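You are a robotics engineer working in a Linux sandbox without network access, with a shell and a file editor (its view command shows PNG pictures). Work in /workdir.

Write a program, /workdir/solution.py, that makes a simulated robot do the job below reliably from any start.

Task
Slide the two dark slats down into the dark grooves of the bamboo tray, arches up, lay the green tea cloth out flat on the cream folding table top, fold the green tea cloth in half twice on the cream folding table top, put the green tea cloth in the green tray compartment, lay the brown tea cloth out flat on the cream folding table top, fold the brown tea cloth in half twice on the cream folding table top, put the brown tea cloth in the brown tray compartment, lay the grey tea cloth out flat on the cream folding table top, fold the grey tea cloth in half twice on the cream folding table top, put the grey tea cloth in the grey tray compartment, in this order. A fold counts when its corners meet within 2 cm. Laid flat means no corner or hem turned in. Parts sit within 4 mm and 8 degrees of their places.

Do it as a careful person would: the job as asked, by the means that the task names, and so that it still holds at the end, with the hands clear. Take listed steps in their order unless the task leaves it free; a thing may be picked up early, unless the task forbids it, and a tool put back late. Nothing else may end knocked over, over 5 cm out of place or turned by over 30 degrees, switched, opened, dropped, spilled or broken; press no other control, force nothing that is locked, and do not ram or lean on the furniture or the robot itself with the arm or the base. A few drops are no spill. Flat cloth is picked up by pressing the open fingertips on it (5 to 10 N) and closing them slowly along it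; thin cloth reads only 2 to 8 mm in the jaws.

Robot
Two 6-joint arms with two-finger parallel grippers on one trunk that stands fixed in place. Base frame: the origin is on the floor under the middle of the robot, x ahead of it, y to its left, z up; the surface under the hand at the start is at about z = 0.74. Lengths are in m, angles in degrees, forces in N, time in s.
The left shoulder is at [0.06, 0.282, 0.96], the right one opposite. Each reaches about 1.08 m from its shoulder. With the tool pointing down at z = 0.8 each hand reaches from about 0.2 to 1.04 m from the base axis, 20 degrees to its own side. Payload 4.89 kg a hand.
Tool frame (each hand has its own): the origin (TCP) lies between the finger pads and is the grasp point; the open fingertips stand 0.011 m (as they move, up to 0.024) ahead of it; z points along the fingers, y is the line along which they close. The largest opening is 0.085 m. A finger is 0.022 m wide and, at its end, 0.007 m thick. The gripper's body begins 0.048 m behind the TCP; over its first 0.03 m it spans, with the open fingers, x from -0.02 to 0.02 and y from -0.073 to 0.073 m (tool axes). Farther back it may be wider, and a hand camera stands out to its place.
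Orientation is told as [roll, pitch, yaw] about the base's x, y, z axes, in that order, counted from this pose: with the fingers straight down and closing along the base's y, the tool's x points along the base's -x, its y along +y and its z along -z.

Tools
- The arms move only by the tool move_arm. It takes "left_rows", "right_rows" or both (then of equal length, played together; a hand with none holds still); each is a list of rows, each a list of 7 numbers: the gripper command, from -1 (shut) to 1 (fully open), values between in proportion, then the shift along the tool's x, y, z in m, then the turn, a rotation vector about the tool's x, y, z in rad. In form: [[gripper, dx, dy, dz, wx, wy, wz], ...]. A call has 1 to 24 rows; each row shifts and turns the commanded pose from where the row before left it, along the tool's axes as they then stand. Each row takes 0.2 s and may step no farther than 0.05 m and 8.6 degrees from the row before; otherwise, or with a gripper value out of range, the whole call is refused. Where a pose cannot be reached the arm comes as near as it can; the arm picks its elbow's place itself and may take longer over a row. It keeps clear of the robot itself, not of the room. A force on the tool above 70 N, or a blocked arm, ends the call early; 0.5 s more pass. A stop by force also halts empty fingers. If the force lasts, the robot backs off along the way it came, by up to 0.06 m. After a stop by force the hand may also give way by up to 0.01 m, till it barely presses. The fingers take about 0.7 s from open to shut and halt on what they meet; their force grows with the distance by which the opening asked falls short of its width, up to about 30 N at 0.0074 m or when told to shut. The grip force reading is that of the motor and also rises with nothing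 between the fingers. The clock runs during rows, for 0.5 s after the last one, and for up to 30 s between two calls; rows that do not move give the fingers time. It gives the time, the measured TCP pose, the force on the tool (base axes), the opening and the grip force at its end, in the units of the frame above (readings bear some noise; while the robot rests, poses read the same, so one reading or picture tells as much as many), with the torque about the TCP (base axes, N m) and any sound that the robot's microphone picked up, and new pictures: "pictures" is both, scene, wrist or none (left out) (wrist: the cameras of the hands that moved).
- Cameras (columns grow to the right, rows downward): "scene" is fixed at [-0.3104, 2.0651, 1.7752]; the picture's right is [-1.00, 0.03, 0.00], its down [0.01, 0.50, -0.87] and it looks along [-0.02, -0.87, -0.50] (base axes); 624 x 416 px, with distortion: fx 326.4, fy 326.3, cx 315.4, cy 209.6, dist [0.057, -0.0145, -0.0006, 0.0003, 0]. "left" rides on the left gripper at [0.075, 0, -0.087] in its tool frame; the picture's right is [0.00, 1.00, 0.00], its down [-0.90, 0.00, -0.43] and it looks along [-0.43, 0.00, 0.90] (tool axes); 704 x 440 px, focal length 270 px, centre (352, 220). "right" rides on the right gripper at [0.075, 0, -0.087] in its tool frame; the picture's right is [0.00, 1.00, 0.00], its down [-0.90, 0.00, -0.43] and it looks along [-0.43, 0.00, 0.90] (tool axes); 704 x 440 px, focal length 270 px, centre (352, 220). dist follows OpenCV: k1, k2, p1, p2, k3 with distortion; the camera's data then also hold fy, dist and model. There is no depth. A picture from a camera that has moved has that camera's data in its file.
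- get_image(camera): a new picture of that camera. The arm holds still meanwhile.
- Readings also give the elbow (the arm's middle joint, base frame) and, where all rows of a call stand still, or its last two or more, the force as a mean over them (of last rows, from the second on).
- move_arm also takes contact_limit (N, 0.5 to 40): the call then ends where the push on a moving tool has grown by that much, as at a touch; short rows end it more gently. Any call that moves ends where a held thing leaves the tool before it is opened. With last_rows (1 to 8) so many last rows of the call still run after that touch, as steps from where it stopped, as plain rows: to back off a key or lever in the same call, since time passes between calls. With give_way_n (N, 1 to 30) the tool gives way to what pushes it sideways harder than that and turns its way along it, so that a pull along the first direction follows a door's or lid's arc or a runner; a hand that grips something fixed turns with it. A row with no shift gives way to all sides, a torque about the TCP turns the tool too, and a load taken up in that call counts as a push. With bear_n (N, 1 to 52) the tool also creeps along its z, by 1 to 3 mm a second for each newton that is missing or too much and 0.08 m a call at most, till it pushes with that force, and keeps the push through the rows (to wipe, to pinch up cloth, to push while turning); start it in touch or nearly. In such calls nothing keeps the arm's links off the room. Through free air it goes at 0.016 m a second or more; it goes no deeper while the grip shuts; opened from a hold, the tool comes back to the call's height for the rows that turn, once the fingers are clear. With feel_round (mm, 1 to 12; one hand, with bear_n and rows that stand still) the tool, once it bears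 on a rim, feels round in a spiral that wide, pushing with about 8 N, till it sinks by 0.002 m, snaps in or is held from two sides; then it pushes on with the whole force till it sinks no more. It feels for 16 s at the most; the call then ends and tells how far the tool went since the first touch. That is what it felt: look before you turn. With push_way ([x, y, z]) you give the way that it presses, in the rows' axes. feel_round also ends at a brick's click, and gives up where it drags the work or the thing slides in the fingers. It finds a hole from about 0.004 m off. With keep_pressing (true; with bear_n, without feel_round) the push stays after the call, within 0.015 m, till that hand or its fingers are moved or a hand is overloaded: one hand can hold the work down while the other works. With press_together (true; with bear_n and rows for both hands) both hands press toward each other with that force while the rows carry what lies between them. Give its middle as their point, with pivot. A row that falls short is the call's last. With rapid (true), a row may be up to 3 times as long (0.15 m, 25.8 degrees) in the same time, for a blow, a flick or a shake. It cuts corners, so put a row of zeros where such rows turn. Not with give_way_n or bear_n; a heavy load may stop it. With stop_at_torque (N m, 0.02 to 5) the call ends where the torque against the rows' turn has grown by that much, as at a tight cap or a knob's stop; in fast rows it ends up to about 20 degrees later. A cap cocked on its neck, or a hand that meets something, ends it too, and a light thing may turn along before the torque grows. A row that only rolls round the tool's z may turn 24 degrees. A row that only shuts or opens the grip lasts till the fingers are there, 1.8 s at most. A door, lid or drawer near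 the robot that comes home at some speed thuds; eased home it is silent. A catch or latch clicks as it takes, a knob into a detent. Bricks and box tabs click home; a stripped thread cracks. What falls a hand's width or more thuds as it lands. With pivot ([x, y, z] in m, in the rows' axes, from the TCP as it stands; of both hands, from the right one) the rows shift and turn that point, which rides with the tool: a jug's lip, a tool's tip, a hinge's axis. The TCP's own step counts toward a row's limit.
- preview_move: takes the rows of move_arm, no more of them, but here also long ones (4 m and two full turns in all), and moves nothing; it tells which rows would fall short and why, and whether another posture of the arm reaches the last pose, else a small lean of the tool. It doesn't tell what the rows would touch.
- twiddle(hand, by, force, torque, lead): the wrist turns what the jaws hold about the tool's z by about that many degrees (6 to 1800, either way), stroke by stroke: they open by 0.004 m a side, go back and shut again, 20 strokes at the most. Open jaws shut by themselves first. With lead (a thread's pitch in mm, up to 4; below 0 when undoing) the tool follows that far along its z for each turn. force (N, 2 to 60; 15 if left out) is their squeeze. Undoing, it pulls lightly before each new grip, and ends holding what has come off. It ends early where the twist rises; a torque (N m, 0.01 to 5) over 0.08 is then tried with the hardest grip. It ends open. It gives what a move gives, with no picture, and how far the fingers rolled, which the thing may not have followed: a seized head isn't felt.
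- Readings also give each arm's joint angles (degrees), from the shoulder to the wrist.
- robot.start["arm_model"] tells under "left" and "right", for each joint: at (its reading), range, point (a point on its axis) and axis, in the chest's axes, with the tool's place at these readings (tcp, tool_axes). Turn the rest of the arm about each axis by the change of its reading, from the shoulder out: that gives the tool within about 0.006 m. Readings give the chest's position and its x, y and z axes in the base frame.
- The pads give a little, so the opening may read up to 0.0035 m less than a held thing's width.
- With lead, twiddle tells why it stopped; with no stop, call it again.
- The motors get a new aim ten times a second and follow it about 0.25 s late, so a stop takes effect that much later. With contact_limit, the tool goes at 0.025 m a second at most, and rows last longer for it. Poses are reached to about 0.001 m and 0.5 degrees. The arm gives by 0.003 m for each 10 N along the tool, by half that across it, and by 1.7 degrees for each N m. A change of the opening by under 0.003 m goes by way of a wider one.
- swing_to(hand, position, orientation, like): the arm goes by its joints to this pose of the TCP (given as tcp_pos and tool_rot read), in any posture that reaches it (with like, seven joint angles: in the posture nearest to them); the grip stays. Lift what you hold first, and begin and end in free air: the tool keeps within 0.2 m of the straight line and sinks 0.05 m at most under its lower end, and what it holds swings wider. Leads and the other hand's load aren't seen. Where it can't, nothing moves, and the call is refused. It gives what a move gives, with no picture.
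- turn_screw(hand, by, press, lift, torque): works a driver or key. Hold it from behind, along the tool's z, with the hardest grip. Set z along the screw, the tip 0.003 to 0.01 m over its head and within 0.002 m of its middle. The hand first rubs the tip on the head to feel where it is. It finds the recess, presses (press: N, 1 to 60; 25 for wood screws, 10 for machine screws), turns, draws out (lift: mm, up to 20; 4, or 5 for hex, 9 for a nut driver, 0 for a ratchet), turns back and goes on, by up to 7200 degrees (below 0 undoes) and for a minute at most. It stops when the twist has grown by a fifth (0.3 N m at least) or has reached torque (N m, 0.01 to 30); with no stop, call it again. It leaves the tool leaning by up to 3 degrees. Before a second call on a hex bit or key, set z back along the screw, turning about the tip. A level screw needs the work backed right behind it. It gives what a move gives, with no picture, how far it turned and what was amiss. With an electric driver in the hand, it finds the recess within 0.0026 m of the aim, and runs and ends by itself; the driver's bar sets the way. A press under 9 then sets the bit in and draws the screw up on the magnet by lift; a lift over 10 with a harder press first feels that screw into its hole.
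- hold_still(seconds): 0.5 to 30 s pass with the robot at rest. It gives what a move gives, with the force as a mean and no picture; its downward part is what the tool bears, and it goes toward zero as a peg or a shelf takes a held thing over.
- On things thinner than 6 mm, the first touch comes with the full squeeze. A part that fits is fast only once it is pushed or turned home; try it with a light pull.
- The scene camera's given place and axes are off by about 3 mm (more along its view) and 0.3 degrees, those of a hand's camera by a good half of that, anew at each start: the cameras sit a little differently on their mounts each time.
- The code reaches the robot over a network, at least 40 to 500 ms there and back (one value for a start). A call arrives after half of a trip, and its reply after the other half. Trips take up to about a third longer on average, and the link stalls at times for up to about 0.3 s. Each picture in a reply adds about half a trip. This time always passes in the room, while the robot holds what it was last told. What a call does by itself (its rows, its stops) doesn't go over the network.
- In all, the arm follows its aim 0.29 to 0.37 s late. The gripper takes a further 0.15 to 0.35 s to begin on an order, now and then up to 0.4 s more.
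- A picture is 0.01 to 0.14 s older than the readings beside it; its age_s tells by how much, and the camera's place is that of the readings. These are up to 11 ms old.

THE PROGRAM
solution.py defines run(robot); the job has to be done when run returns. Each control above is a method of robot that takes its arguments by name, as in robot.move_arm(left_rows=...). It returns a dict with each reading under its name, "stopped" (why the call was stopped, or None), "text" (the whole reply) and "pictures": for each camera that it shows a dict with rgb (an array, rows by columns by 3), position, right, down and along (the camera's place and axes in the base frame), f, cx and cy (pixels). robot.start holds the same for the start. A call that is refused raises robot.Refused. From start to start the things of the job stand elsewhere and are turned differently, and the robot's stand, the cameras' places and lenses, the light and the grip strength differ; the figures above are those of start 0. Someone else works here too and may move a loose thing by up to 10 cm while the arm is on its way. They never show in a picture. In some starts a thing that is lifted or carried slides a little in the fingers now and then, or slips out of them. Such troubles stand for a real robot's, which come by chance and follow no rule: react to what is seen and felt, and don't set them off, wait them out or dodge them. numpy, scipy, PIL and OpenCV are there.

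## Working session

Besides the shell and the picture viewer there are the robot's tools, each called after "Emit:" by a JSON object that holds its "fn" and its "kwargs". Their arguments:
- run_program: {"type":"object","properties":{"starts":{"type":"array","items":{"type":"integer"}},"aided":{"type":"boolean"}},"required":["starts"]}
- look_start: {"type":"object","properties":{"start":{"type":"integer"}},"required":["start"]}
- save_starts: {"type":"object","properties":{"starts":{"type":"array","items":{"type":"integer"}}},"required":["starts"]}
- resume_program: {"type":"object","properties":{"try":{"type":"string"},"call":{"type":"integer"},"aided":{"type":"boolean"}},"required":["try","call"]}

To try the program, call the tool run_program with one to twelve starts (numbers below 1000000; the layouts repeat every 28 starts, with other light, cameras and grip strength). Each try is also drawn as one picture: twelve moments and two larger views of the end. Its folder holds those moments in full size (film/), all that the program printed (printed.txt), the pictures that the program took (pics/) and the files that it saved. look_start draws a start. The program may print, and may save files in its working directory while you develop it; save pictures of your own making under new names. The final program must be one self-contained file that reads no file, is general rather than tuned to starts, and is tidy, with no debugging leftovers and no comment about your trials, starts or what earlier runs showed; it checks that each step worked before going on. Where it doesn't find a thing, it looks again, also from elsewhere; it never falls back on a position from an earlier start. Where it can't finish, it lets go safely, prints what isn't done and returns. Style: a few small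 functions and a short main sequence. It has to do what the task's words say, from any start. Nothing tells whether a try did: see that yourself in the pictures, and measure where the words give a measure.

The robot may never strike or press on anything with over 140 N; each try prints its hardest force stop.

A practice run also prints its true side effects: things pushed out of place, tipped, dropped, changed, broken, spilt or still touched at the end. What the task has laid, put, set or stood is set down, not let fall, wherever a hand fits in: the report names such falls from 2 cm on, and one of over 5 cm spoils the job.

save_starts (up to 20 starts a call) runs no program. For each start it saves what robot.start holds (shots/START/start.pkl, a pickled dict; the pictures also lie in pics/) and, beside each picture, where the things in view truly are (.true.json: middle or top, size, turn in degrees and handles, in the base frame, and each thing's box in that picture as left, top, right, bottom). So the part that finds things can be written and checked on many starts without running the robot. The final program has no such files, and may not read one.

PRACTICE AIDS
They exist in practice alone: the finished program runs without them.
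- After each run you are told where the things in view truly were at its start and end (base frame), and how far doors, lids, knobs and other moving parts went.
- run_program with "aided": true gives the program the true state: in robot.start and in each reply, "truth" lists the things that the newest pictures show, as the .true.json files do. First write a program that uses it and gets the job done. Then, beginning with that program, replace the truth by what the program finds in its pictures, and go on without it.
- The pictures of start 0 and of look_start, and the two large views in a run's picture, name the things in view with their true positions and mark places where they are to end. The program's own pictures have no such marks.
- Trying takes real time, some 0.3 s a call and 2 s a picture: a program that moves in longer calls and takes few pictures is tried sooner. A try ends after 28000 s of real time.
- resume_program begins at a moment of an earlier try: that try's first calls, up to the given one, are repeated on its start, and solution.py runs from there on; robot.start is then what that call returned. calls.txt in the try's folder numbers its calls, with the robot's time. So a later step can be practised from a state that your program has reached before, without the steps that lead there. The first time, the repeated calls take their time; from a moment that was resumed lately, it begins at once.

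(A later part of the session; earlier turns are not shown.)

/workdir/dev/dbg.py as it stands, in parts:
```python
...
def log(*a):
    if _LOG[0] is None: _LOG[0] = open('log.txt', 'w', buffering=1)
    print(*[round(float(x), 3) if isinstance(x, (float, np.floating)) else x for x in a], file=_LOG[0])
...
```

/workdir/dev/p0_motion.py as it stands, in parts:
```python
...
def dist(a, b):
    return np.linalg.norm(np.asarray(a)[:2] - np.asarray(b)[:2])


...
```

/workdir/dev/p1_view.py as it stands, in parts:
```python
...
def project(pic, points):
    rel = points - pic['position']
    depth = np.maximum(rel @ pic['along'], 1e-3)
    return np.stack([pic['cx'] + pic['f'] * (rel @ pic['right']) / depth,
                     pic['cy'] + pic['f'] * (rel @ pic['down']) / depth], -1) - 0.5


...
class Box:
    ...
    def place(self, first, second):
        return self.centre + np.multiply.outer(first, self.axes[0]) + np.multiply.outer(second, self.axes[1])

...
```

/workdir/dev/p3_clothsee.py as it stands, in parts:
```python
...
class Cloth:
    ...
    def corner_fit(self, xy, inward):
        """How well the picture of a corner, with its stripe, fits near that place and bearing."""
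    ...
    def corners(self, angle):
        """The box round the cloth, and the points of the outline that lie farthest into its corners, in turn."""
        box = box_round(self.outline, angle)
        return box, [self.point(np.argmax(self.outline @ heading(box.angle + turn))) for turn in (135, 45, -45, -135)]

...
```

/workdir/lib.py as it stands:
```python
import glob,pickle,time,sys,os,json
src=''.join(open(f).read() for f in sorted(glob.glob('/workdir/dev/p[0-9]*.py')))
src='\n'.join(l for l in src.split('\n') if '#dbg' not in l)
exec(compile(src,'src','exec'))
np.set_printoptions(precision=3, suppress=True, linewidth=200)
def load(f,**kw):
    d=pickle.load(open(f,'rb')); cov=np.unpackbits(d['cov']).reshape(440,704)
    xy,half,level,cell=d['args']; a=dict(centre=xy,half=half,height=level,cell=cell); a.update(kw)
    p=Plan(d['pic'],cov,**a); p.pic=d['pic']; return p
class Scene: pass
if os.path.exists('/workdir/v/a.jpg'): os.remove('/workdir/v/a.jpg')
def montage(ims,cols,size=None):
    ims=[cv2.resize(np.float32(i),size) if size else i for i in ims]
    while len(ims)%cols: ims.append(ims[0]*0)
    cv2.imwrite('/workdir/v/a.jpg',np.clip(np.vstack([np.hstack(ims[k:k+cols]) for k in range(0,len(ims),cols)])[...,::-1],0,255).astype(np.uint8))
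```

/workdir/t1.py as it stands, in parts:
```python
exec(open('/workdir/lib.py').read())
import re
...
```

View /workdir/v/a.jpg

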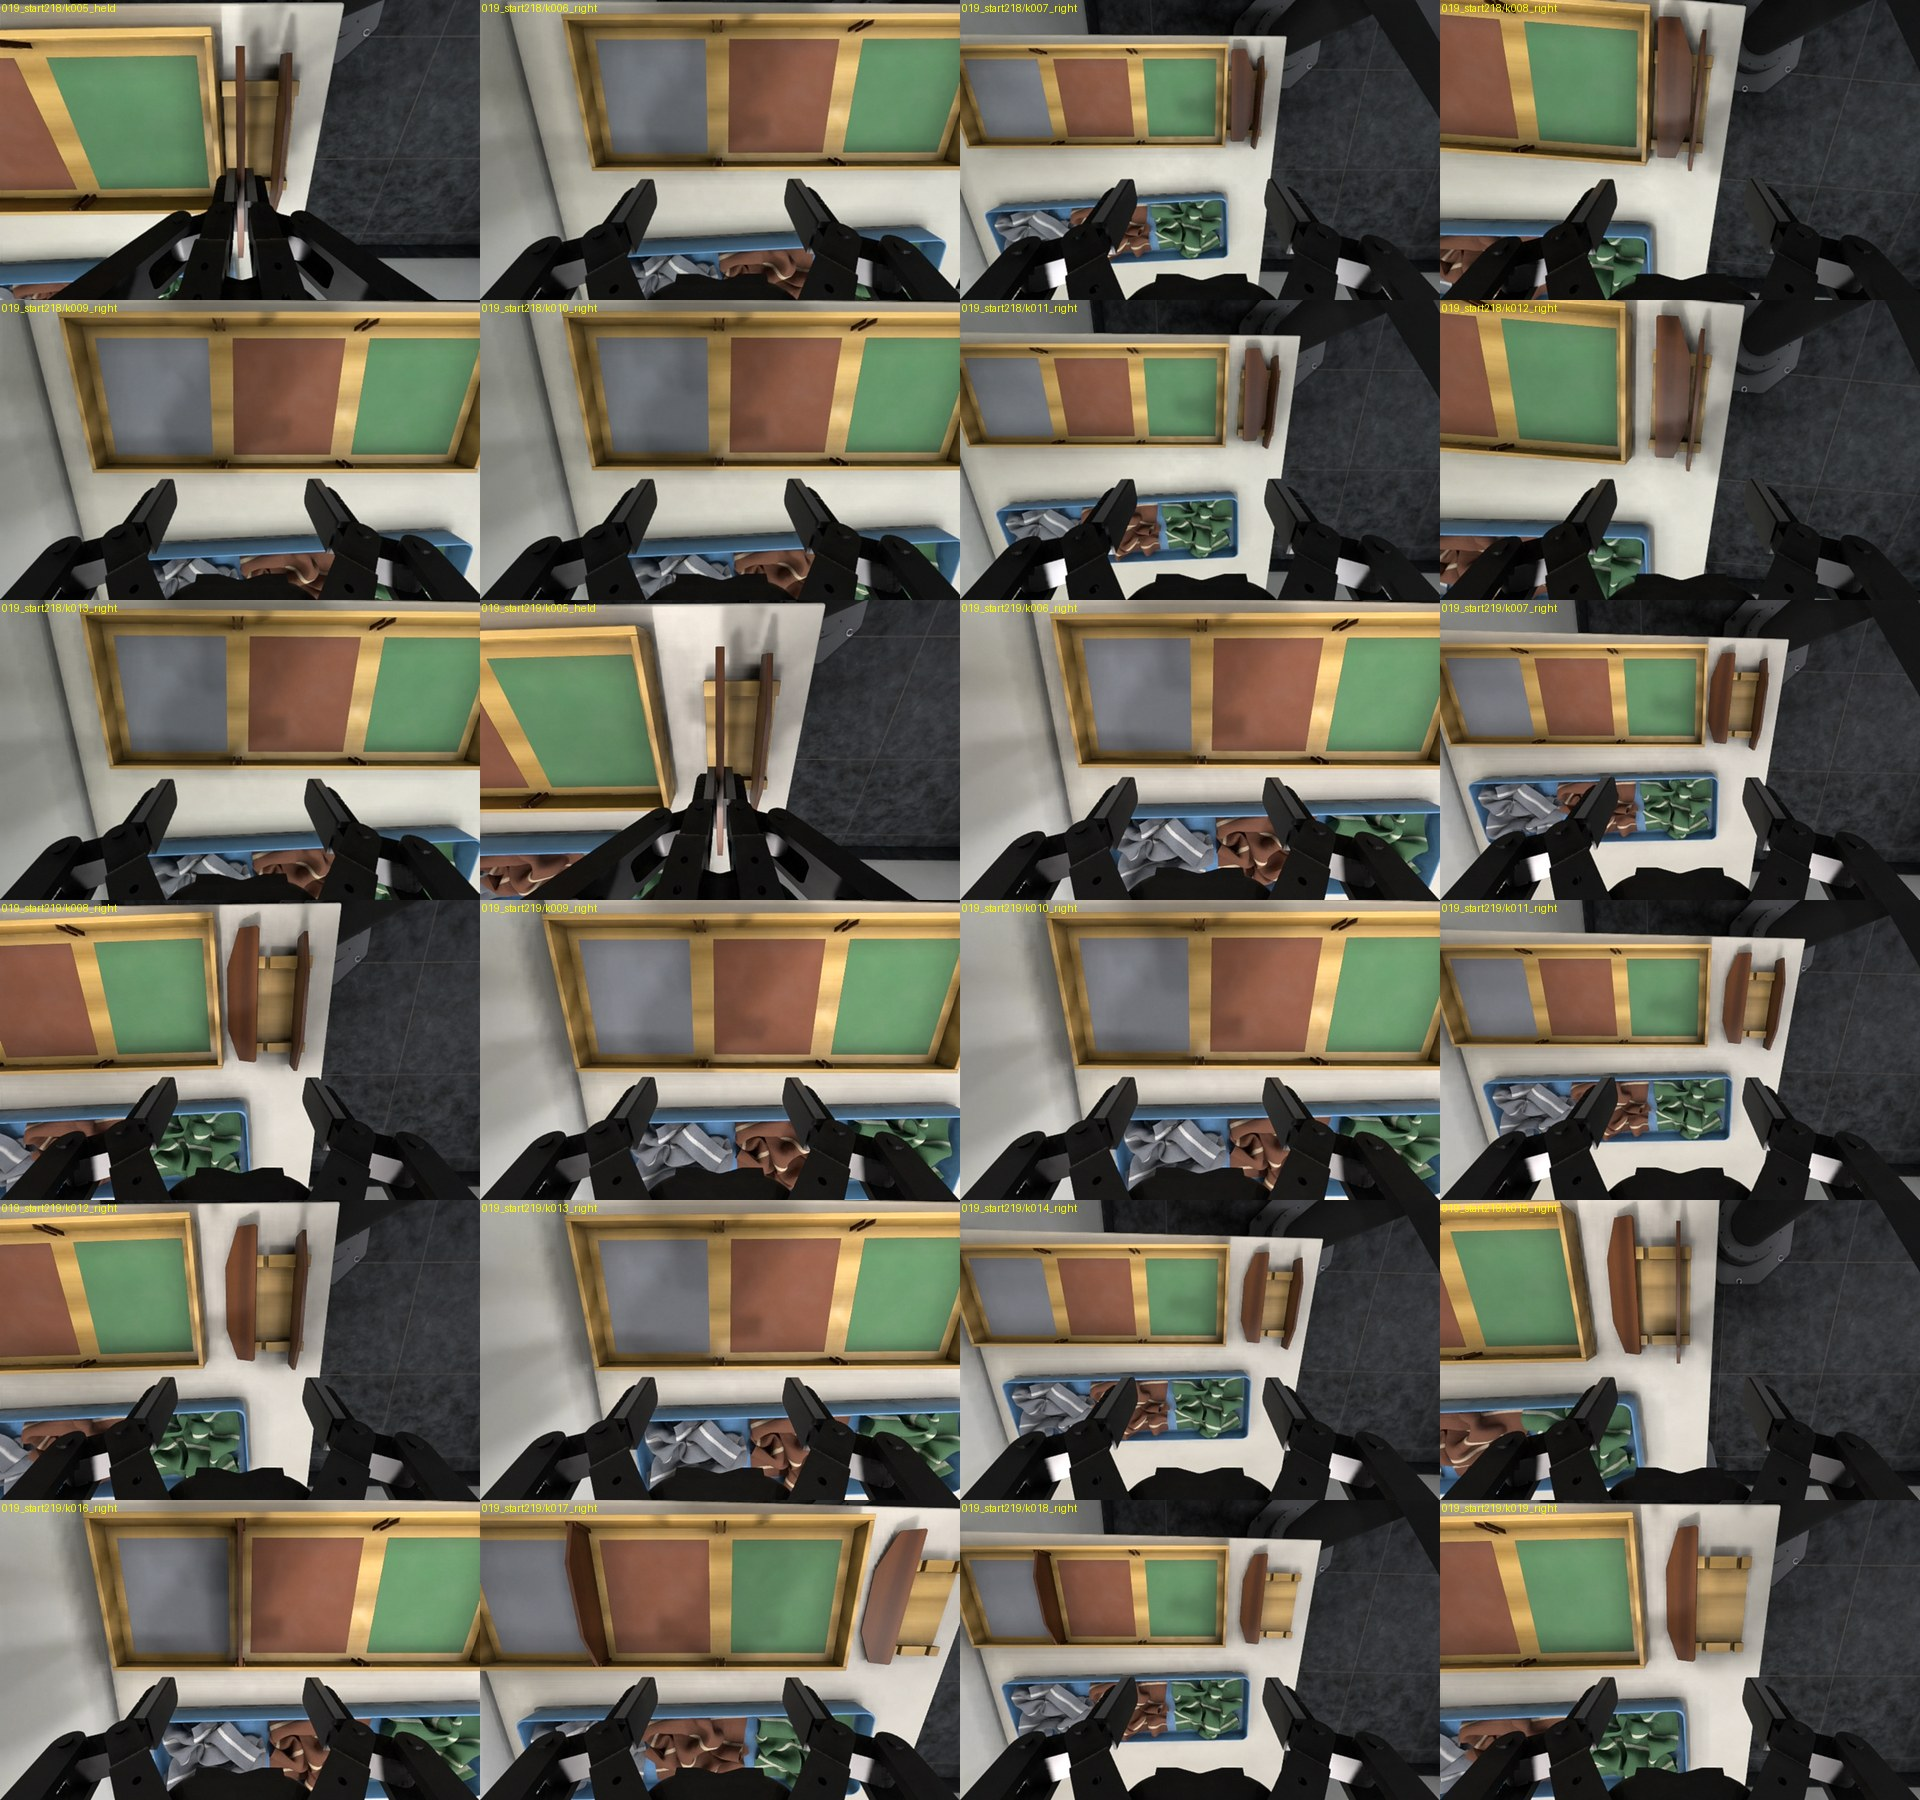

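```bash
cd /workdir; cat runs/019_start*/log.txt | grep -o 'STOP.*' | sed 's/[0-9.]\+/N/g' | cut -c1-70 | sort | uniq -c; grep -h -B1 ROOM runs/019_start216/log.txt | cut -c1-150 | head -40; cat runs/019_start*/log.txt | grep -o 'ROOM.*' | sort | cut -c1-11 | uniq -c | tail -8; grep -A14 'w3.0\|pinch {.right.: 3.0}' runs/019_start213/log.txt | tail -22 | cut -c1-130; grep -E 'k05[4-9]' runs/019_start213/log.txt
```

```text
     41 STOP row N (left hand): the force on the tool changed by as much as wa
      1 STOP row N (left hand): the held thing left the tool; the commanded po
     80 STOP row N (right hand): the force on the tool changed by as much as w
      6 STOP row N (right hand): the held thing left the tool; the commanded p
span 0.158
  #125 t234 n3 1.6/8s R 0.414 0.248 h0.251 y-49 l0 w2.8 L 0.523 0.364 h0.251 y-50 l0 w2.9 ROOM -0.013
  #126 t239 n20 4.9/23s R 0.650 0.018 h0.005 y-49 l0 w2.8 F[ 0.4 -0.5  1.9] L 0.759 0.133 h0.005 y-50 l0 w2.9 ROOM -0.013
--
span 0.168
  #147 t285 n3 1.7/8s R 0.413 0.251 h0.249 y-44 l0 w2.2 L 0.532 0.371 h0.251 y-44 l0 w2.9 ROOM -0.006
  #148 t290 n20 4.9/23s R 0.649 0.018 h0.007 y-45 l0 w2.2 L 0.767 0.139 h0.006 y-44 l0 w2.9 ROOM -0.006
--
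span 0.159
  #241 t494 n3 2.4/11s R 0.414 0.249 h0.249 y-48 l0 w2.2 L 0.527 0.364 h0.250 y-48 l1 w2.6 ROOM -0.012
  #242 t499 n20 5.0/22s R 0.650 0.018 h0.004 y-48 l0 w2.2 L 0.762 0.132 h0.005 y-48 l1 w2.6 ROOM -0.012
--
span 0.168
  #259 t537 n3 1.7/7s R 0.414 0.249 h0.250 y-46 l0 w2.7 L 0.532 0.371 h0.251 y-46 l0 w1.9 ROOM -0.006
  #260 t542 n20 5.1/21s R 0.650 0.019 h0.006 y-46 l0 w2.7 L 0.766 0.139 h0.005 y-46 l0 w1.9 ROOM -0.006
--
  #272 t566 n3 1.5/2s R 0.462 0.192 h0.006 y134 l0 w34.7 L 0.593 0.320 h0.003 y-46 l0 w35.5
  #273 t570 n14 4.3/16s R 0.470 0.200 h0.002 y134 l0 w3.0 F[-1.4 -1.3  9.1] L 0.587 0.312 h0.002 y-46 l1 w2.6 F[0.4 0.2 7.4] ROOM -0.001
  #274 t571 n2 1.3/5s R 0.470 0.199 h0.022 y134 l0 e[ 0 -1 -4] w3.0 L 0.585 0.313 h0.024 y-46 l0 e[-2  0 -3] w2.6 ROOM -0.003
--
sense 1.0 [89, 89]
  #275 t576 n12 4.3/16s L 0.788 0.110 h0.259 y-45 l1 e[0 0 3] w2.6 R 0.673 -0.004 h0.256 y135 l0 w3.0 ROOM -0.002
--
sense -1.0 [88, 88]
  #311 t660 n17 4.3/14s L 0.587 0.300 h0.256 y-46 l0 w2.1 R 0.480 0.187 h0.259 y-47 l0 e[1 0 3] w2.9 ROOM -0.000
--
span 0.162
  #313 t664 n3 1.7/6s R 0.412 0.249 h0.251 y-46 l0 w2.8 L 0.528 0.365 h0.250 y-46 l0 w2.1 ROOM -0.010
  #314 t669 n20 5.1/17s R 0.649 0.017 h0.005 y-46 l0 w2.8 L 0.764 0.135 h0.006 y-46 l0 w2.1 ROOM -0.010
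      3 ROOM -0.008
      2 ROOM -0.009
      2 ROOM -0.010
      6 ROOM -0.012
      2 ROOM -0.013
      5 ROOM -0.015
      2 ROOM -0.016
      2 ROOM -0.031
pinch {'right': 2.1, 'left': 2.1}
--
  #408 t791 n14 3.6/16s R 0.653 0.087 h0.003 y-51 l5 e[ 0  2 -4] w3.0 F[-1.9 -2.1  8.4]
  #409 t792 n2 1.1/5s R 0.652 0.086 h0.025 y-51 l5 e[-1 -1 -3] w3.0
pinch {'right': 3.0}
  #410 t794 n6 1.9/9s R 0.653 0.086 h0.173 y-51 l5 w3.0
  #411 t796 n10 2.7/11s R 0.861 -0.276 h0.150 y-45 l0 w3.0
  #412 t800 n11 3.0/13s R 0.749 -0.389 h0.015 y-45 l20 w3.0
  #413 t801 n4 1.5/4s R 0.749 -0.389 h0.016 y-45 l20 w18.2
  #414 t802 n3 1.3/3s R 0.739 -0.399 h0.034 y-45 l20 w18.2
  #415 t804 n2 1.3/1s R 0.738 -0.399 h0.108 y-44 l20 w18.2
  #416 t806 n8 2.3/2s R 0.812 -0.324 h0.135 y46 l10 e[-1  0 -3] w85.3
  #418 t808 n5 2.1/1s R 0.814 -0.325 h0.300 y45 l10 e[1 0 3] w85.3
  #420 t810 n5 2.4/2s R 0.814 -0.326 h0.137 y46 l10 w85.3
  #422 t813 n6 2.3/2s R 0.806 -0.325 h0.375 y46 l10 w85.3
k058_right tray 1 [ 653.499 -244.798] 46.123
  #424 t815 n6 2.7/2s R 0.807 -0.318 h0.138 y46 l10 e[-3  2  0] w85.3
k059_right intray 1884 0.796 0
PLACED 815.4
  #426 t818 n7 2.6/2s R 0.553 -0.183 h0.134 y45 l0 e[-1 -1  4] w85.3
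  #427 t820 n8 2.3/2s L 0.864 0.300 h0.111 y-45 l0 w20.6
  #428 t822 n5 1.7/2s L 0.866 0.301 h0.019 y-45 l0 w20.6
k054_side
k058_right tray 1 [ 653.499 -244.798] 46.123
k059_right intray 1884 0.796 0
```

```bash
cd /workdir; python3 zoom.py v/a.jpg 6 0.16 320 019_start222/k02[4-9] 019_start222/k03[0-9] 019_start222/k04[0-7]
```

```text
(no output)
```

View /workdir/v/a.jpg

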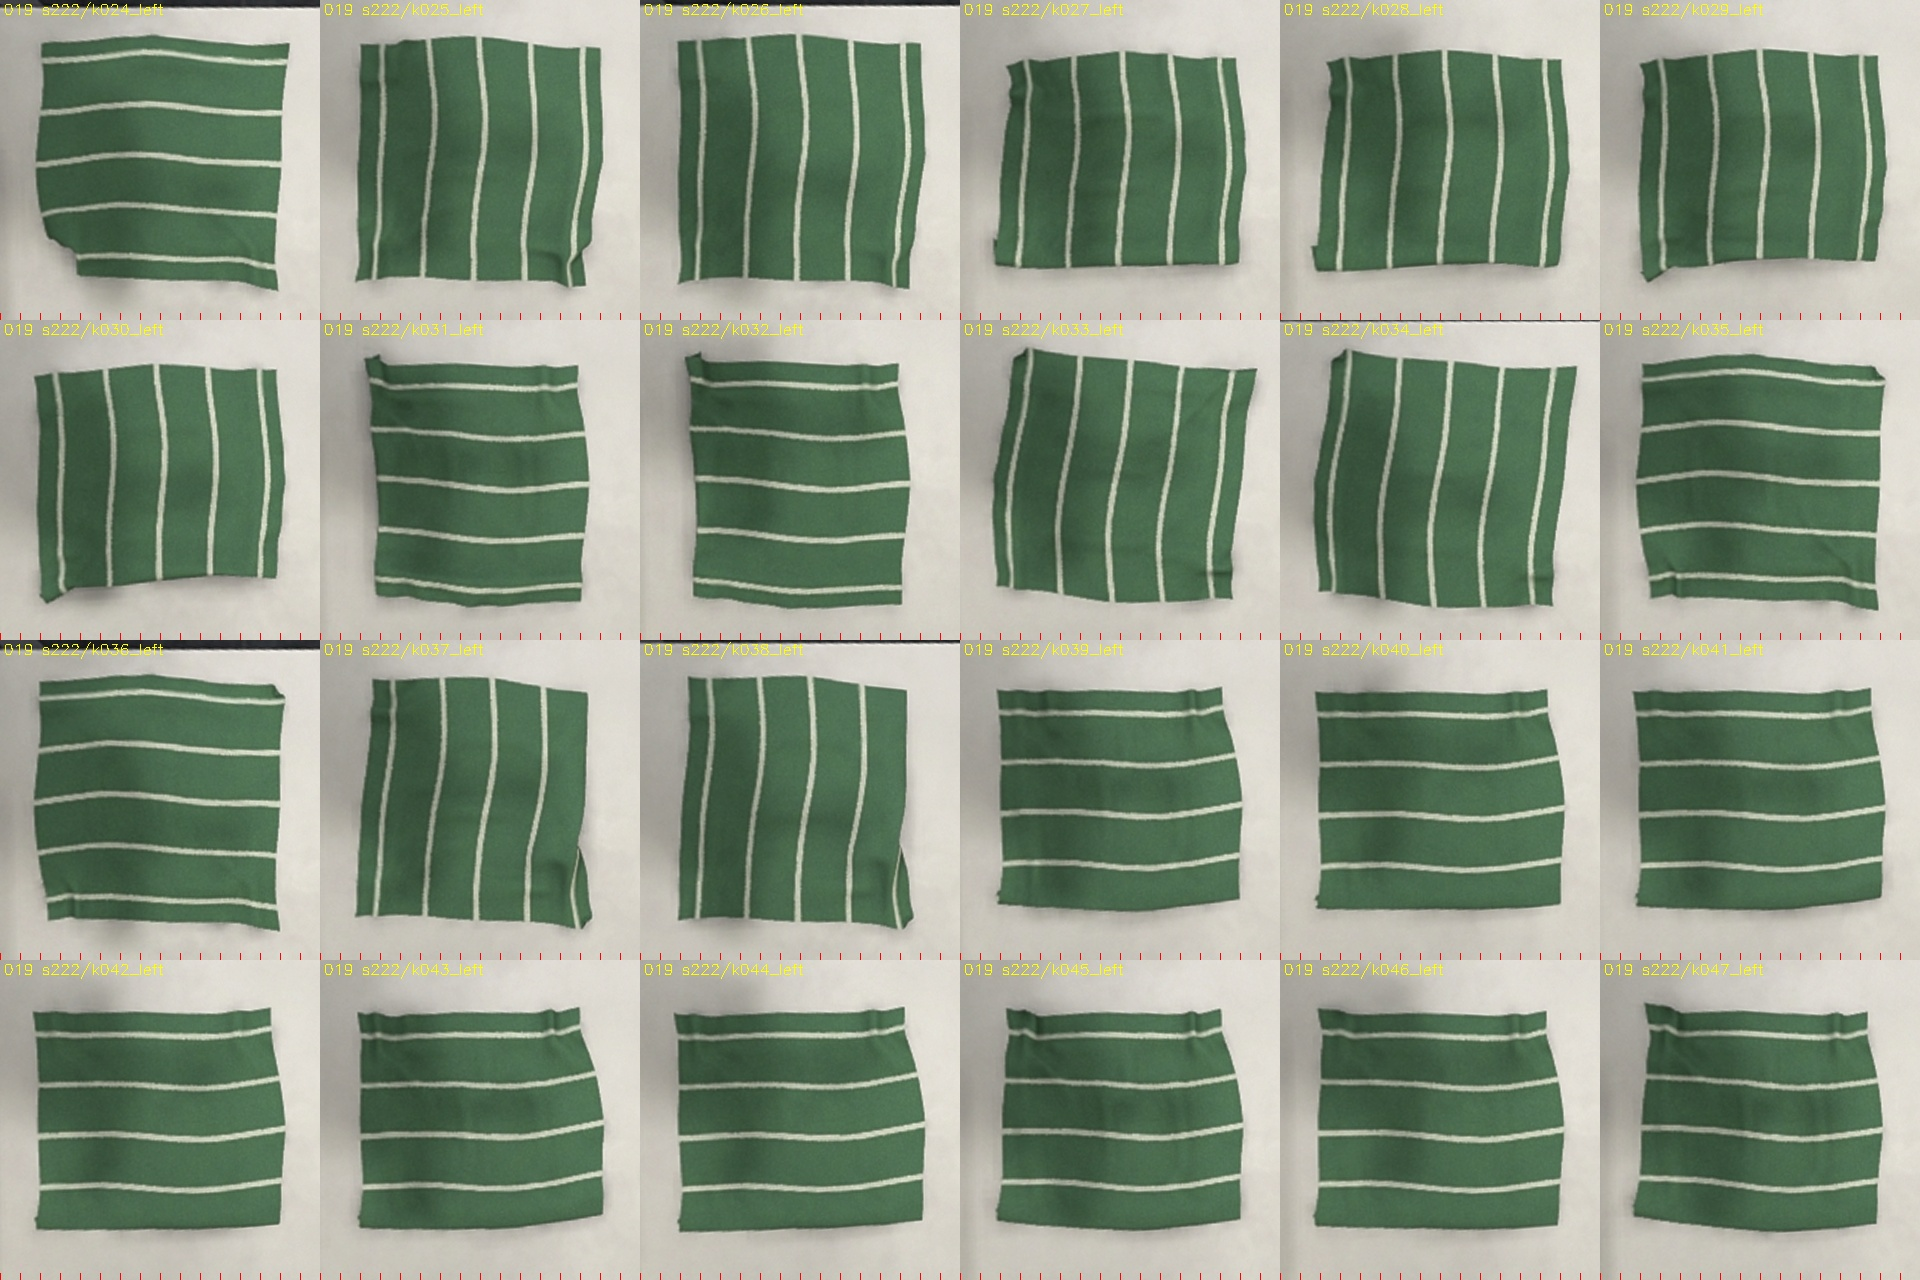

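```bash
cd /workdir; python3 - <<'E'
exec(open('/workdir/lib.py').read())
import off,re
off.S.log=lambda *a:None
ims=[]
for d in sorted(glob.glob('runs/019_start*')):
    L=[l.strip() for l in open(d+'/log.txt') if not l.startswith('  #')]
    for i,l in enumerate(L):
        m=re.match(r'(k\d+_left) area (.*)',l)
        if m and float(m[2])>0.935 and not L[i+2].startswith(('pull','FLAT','k')):
            cl,sc=off.load(f'{d}/{m[1]}.pkl'); box,cs=cl.corners(45); mid=cl.plan.xy[cl.mask].mean(0)
            g=np.stack(np.meshgrid(np.linspace(-.15,.15,320),np.linspace(.15,-.15,320)),-1)
            im=cv2.remap(cl.plan.pic['rgb'],project(cl.plan.pic,np.dstack([box.place(g[...,0],g[...,1]),np.full((320,320),.742)])).astype(np.float32),None,cv2.INTER_CUBIC)
            im=np.ascontiguousarray(np.clip(im*215./np.percentile(im,90),0,255).astype(np.uint8))
            cv2.putText(im,f'{d[14:]} {m[1][:4]} {m[2]} s{min(dist(cs[k].xy,cs[k-1].xy) for k in range(4))*1000:.0f}',(3,12),0,0.45,(0,0,0),1)
            for c,p in zip(cs,((40,60),(190,60),(190,270),(40,270))):
                f=cl.corner_fit(c.xy,c.inward)[0]; r=dist(c.xy,mid)/.245
                cv2.putText(im,f'{c.angle:.0f} {r*100:.0f} {f*100:.0f}',p,0,0.5,(255,255,0) if c.angle<=106 and r>.625 and f>.85 else (255,60,255),2)
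            ims.append(im)
print(len(ims)); montage(ims,6)
E
```

```text
29
```

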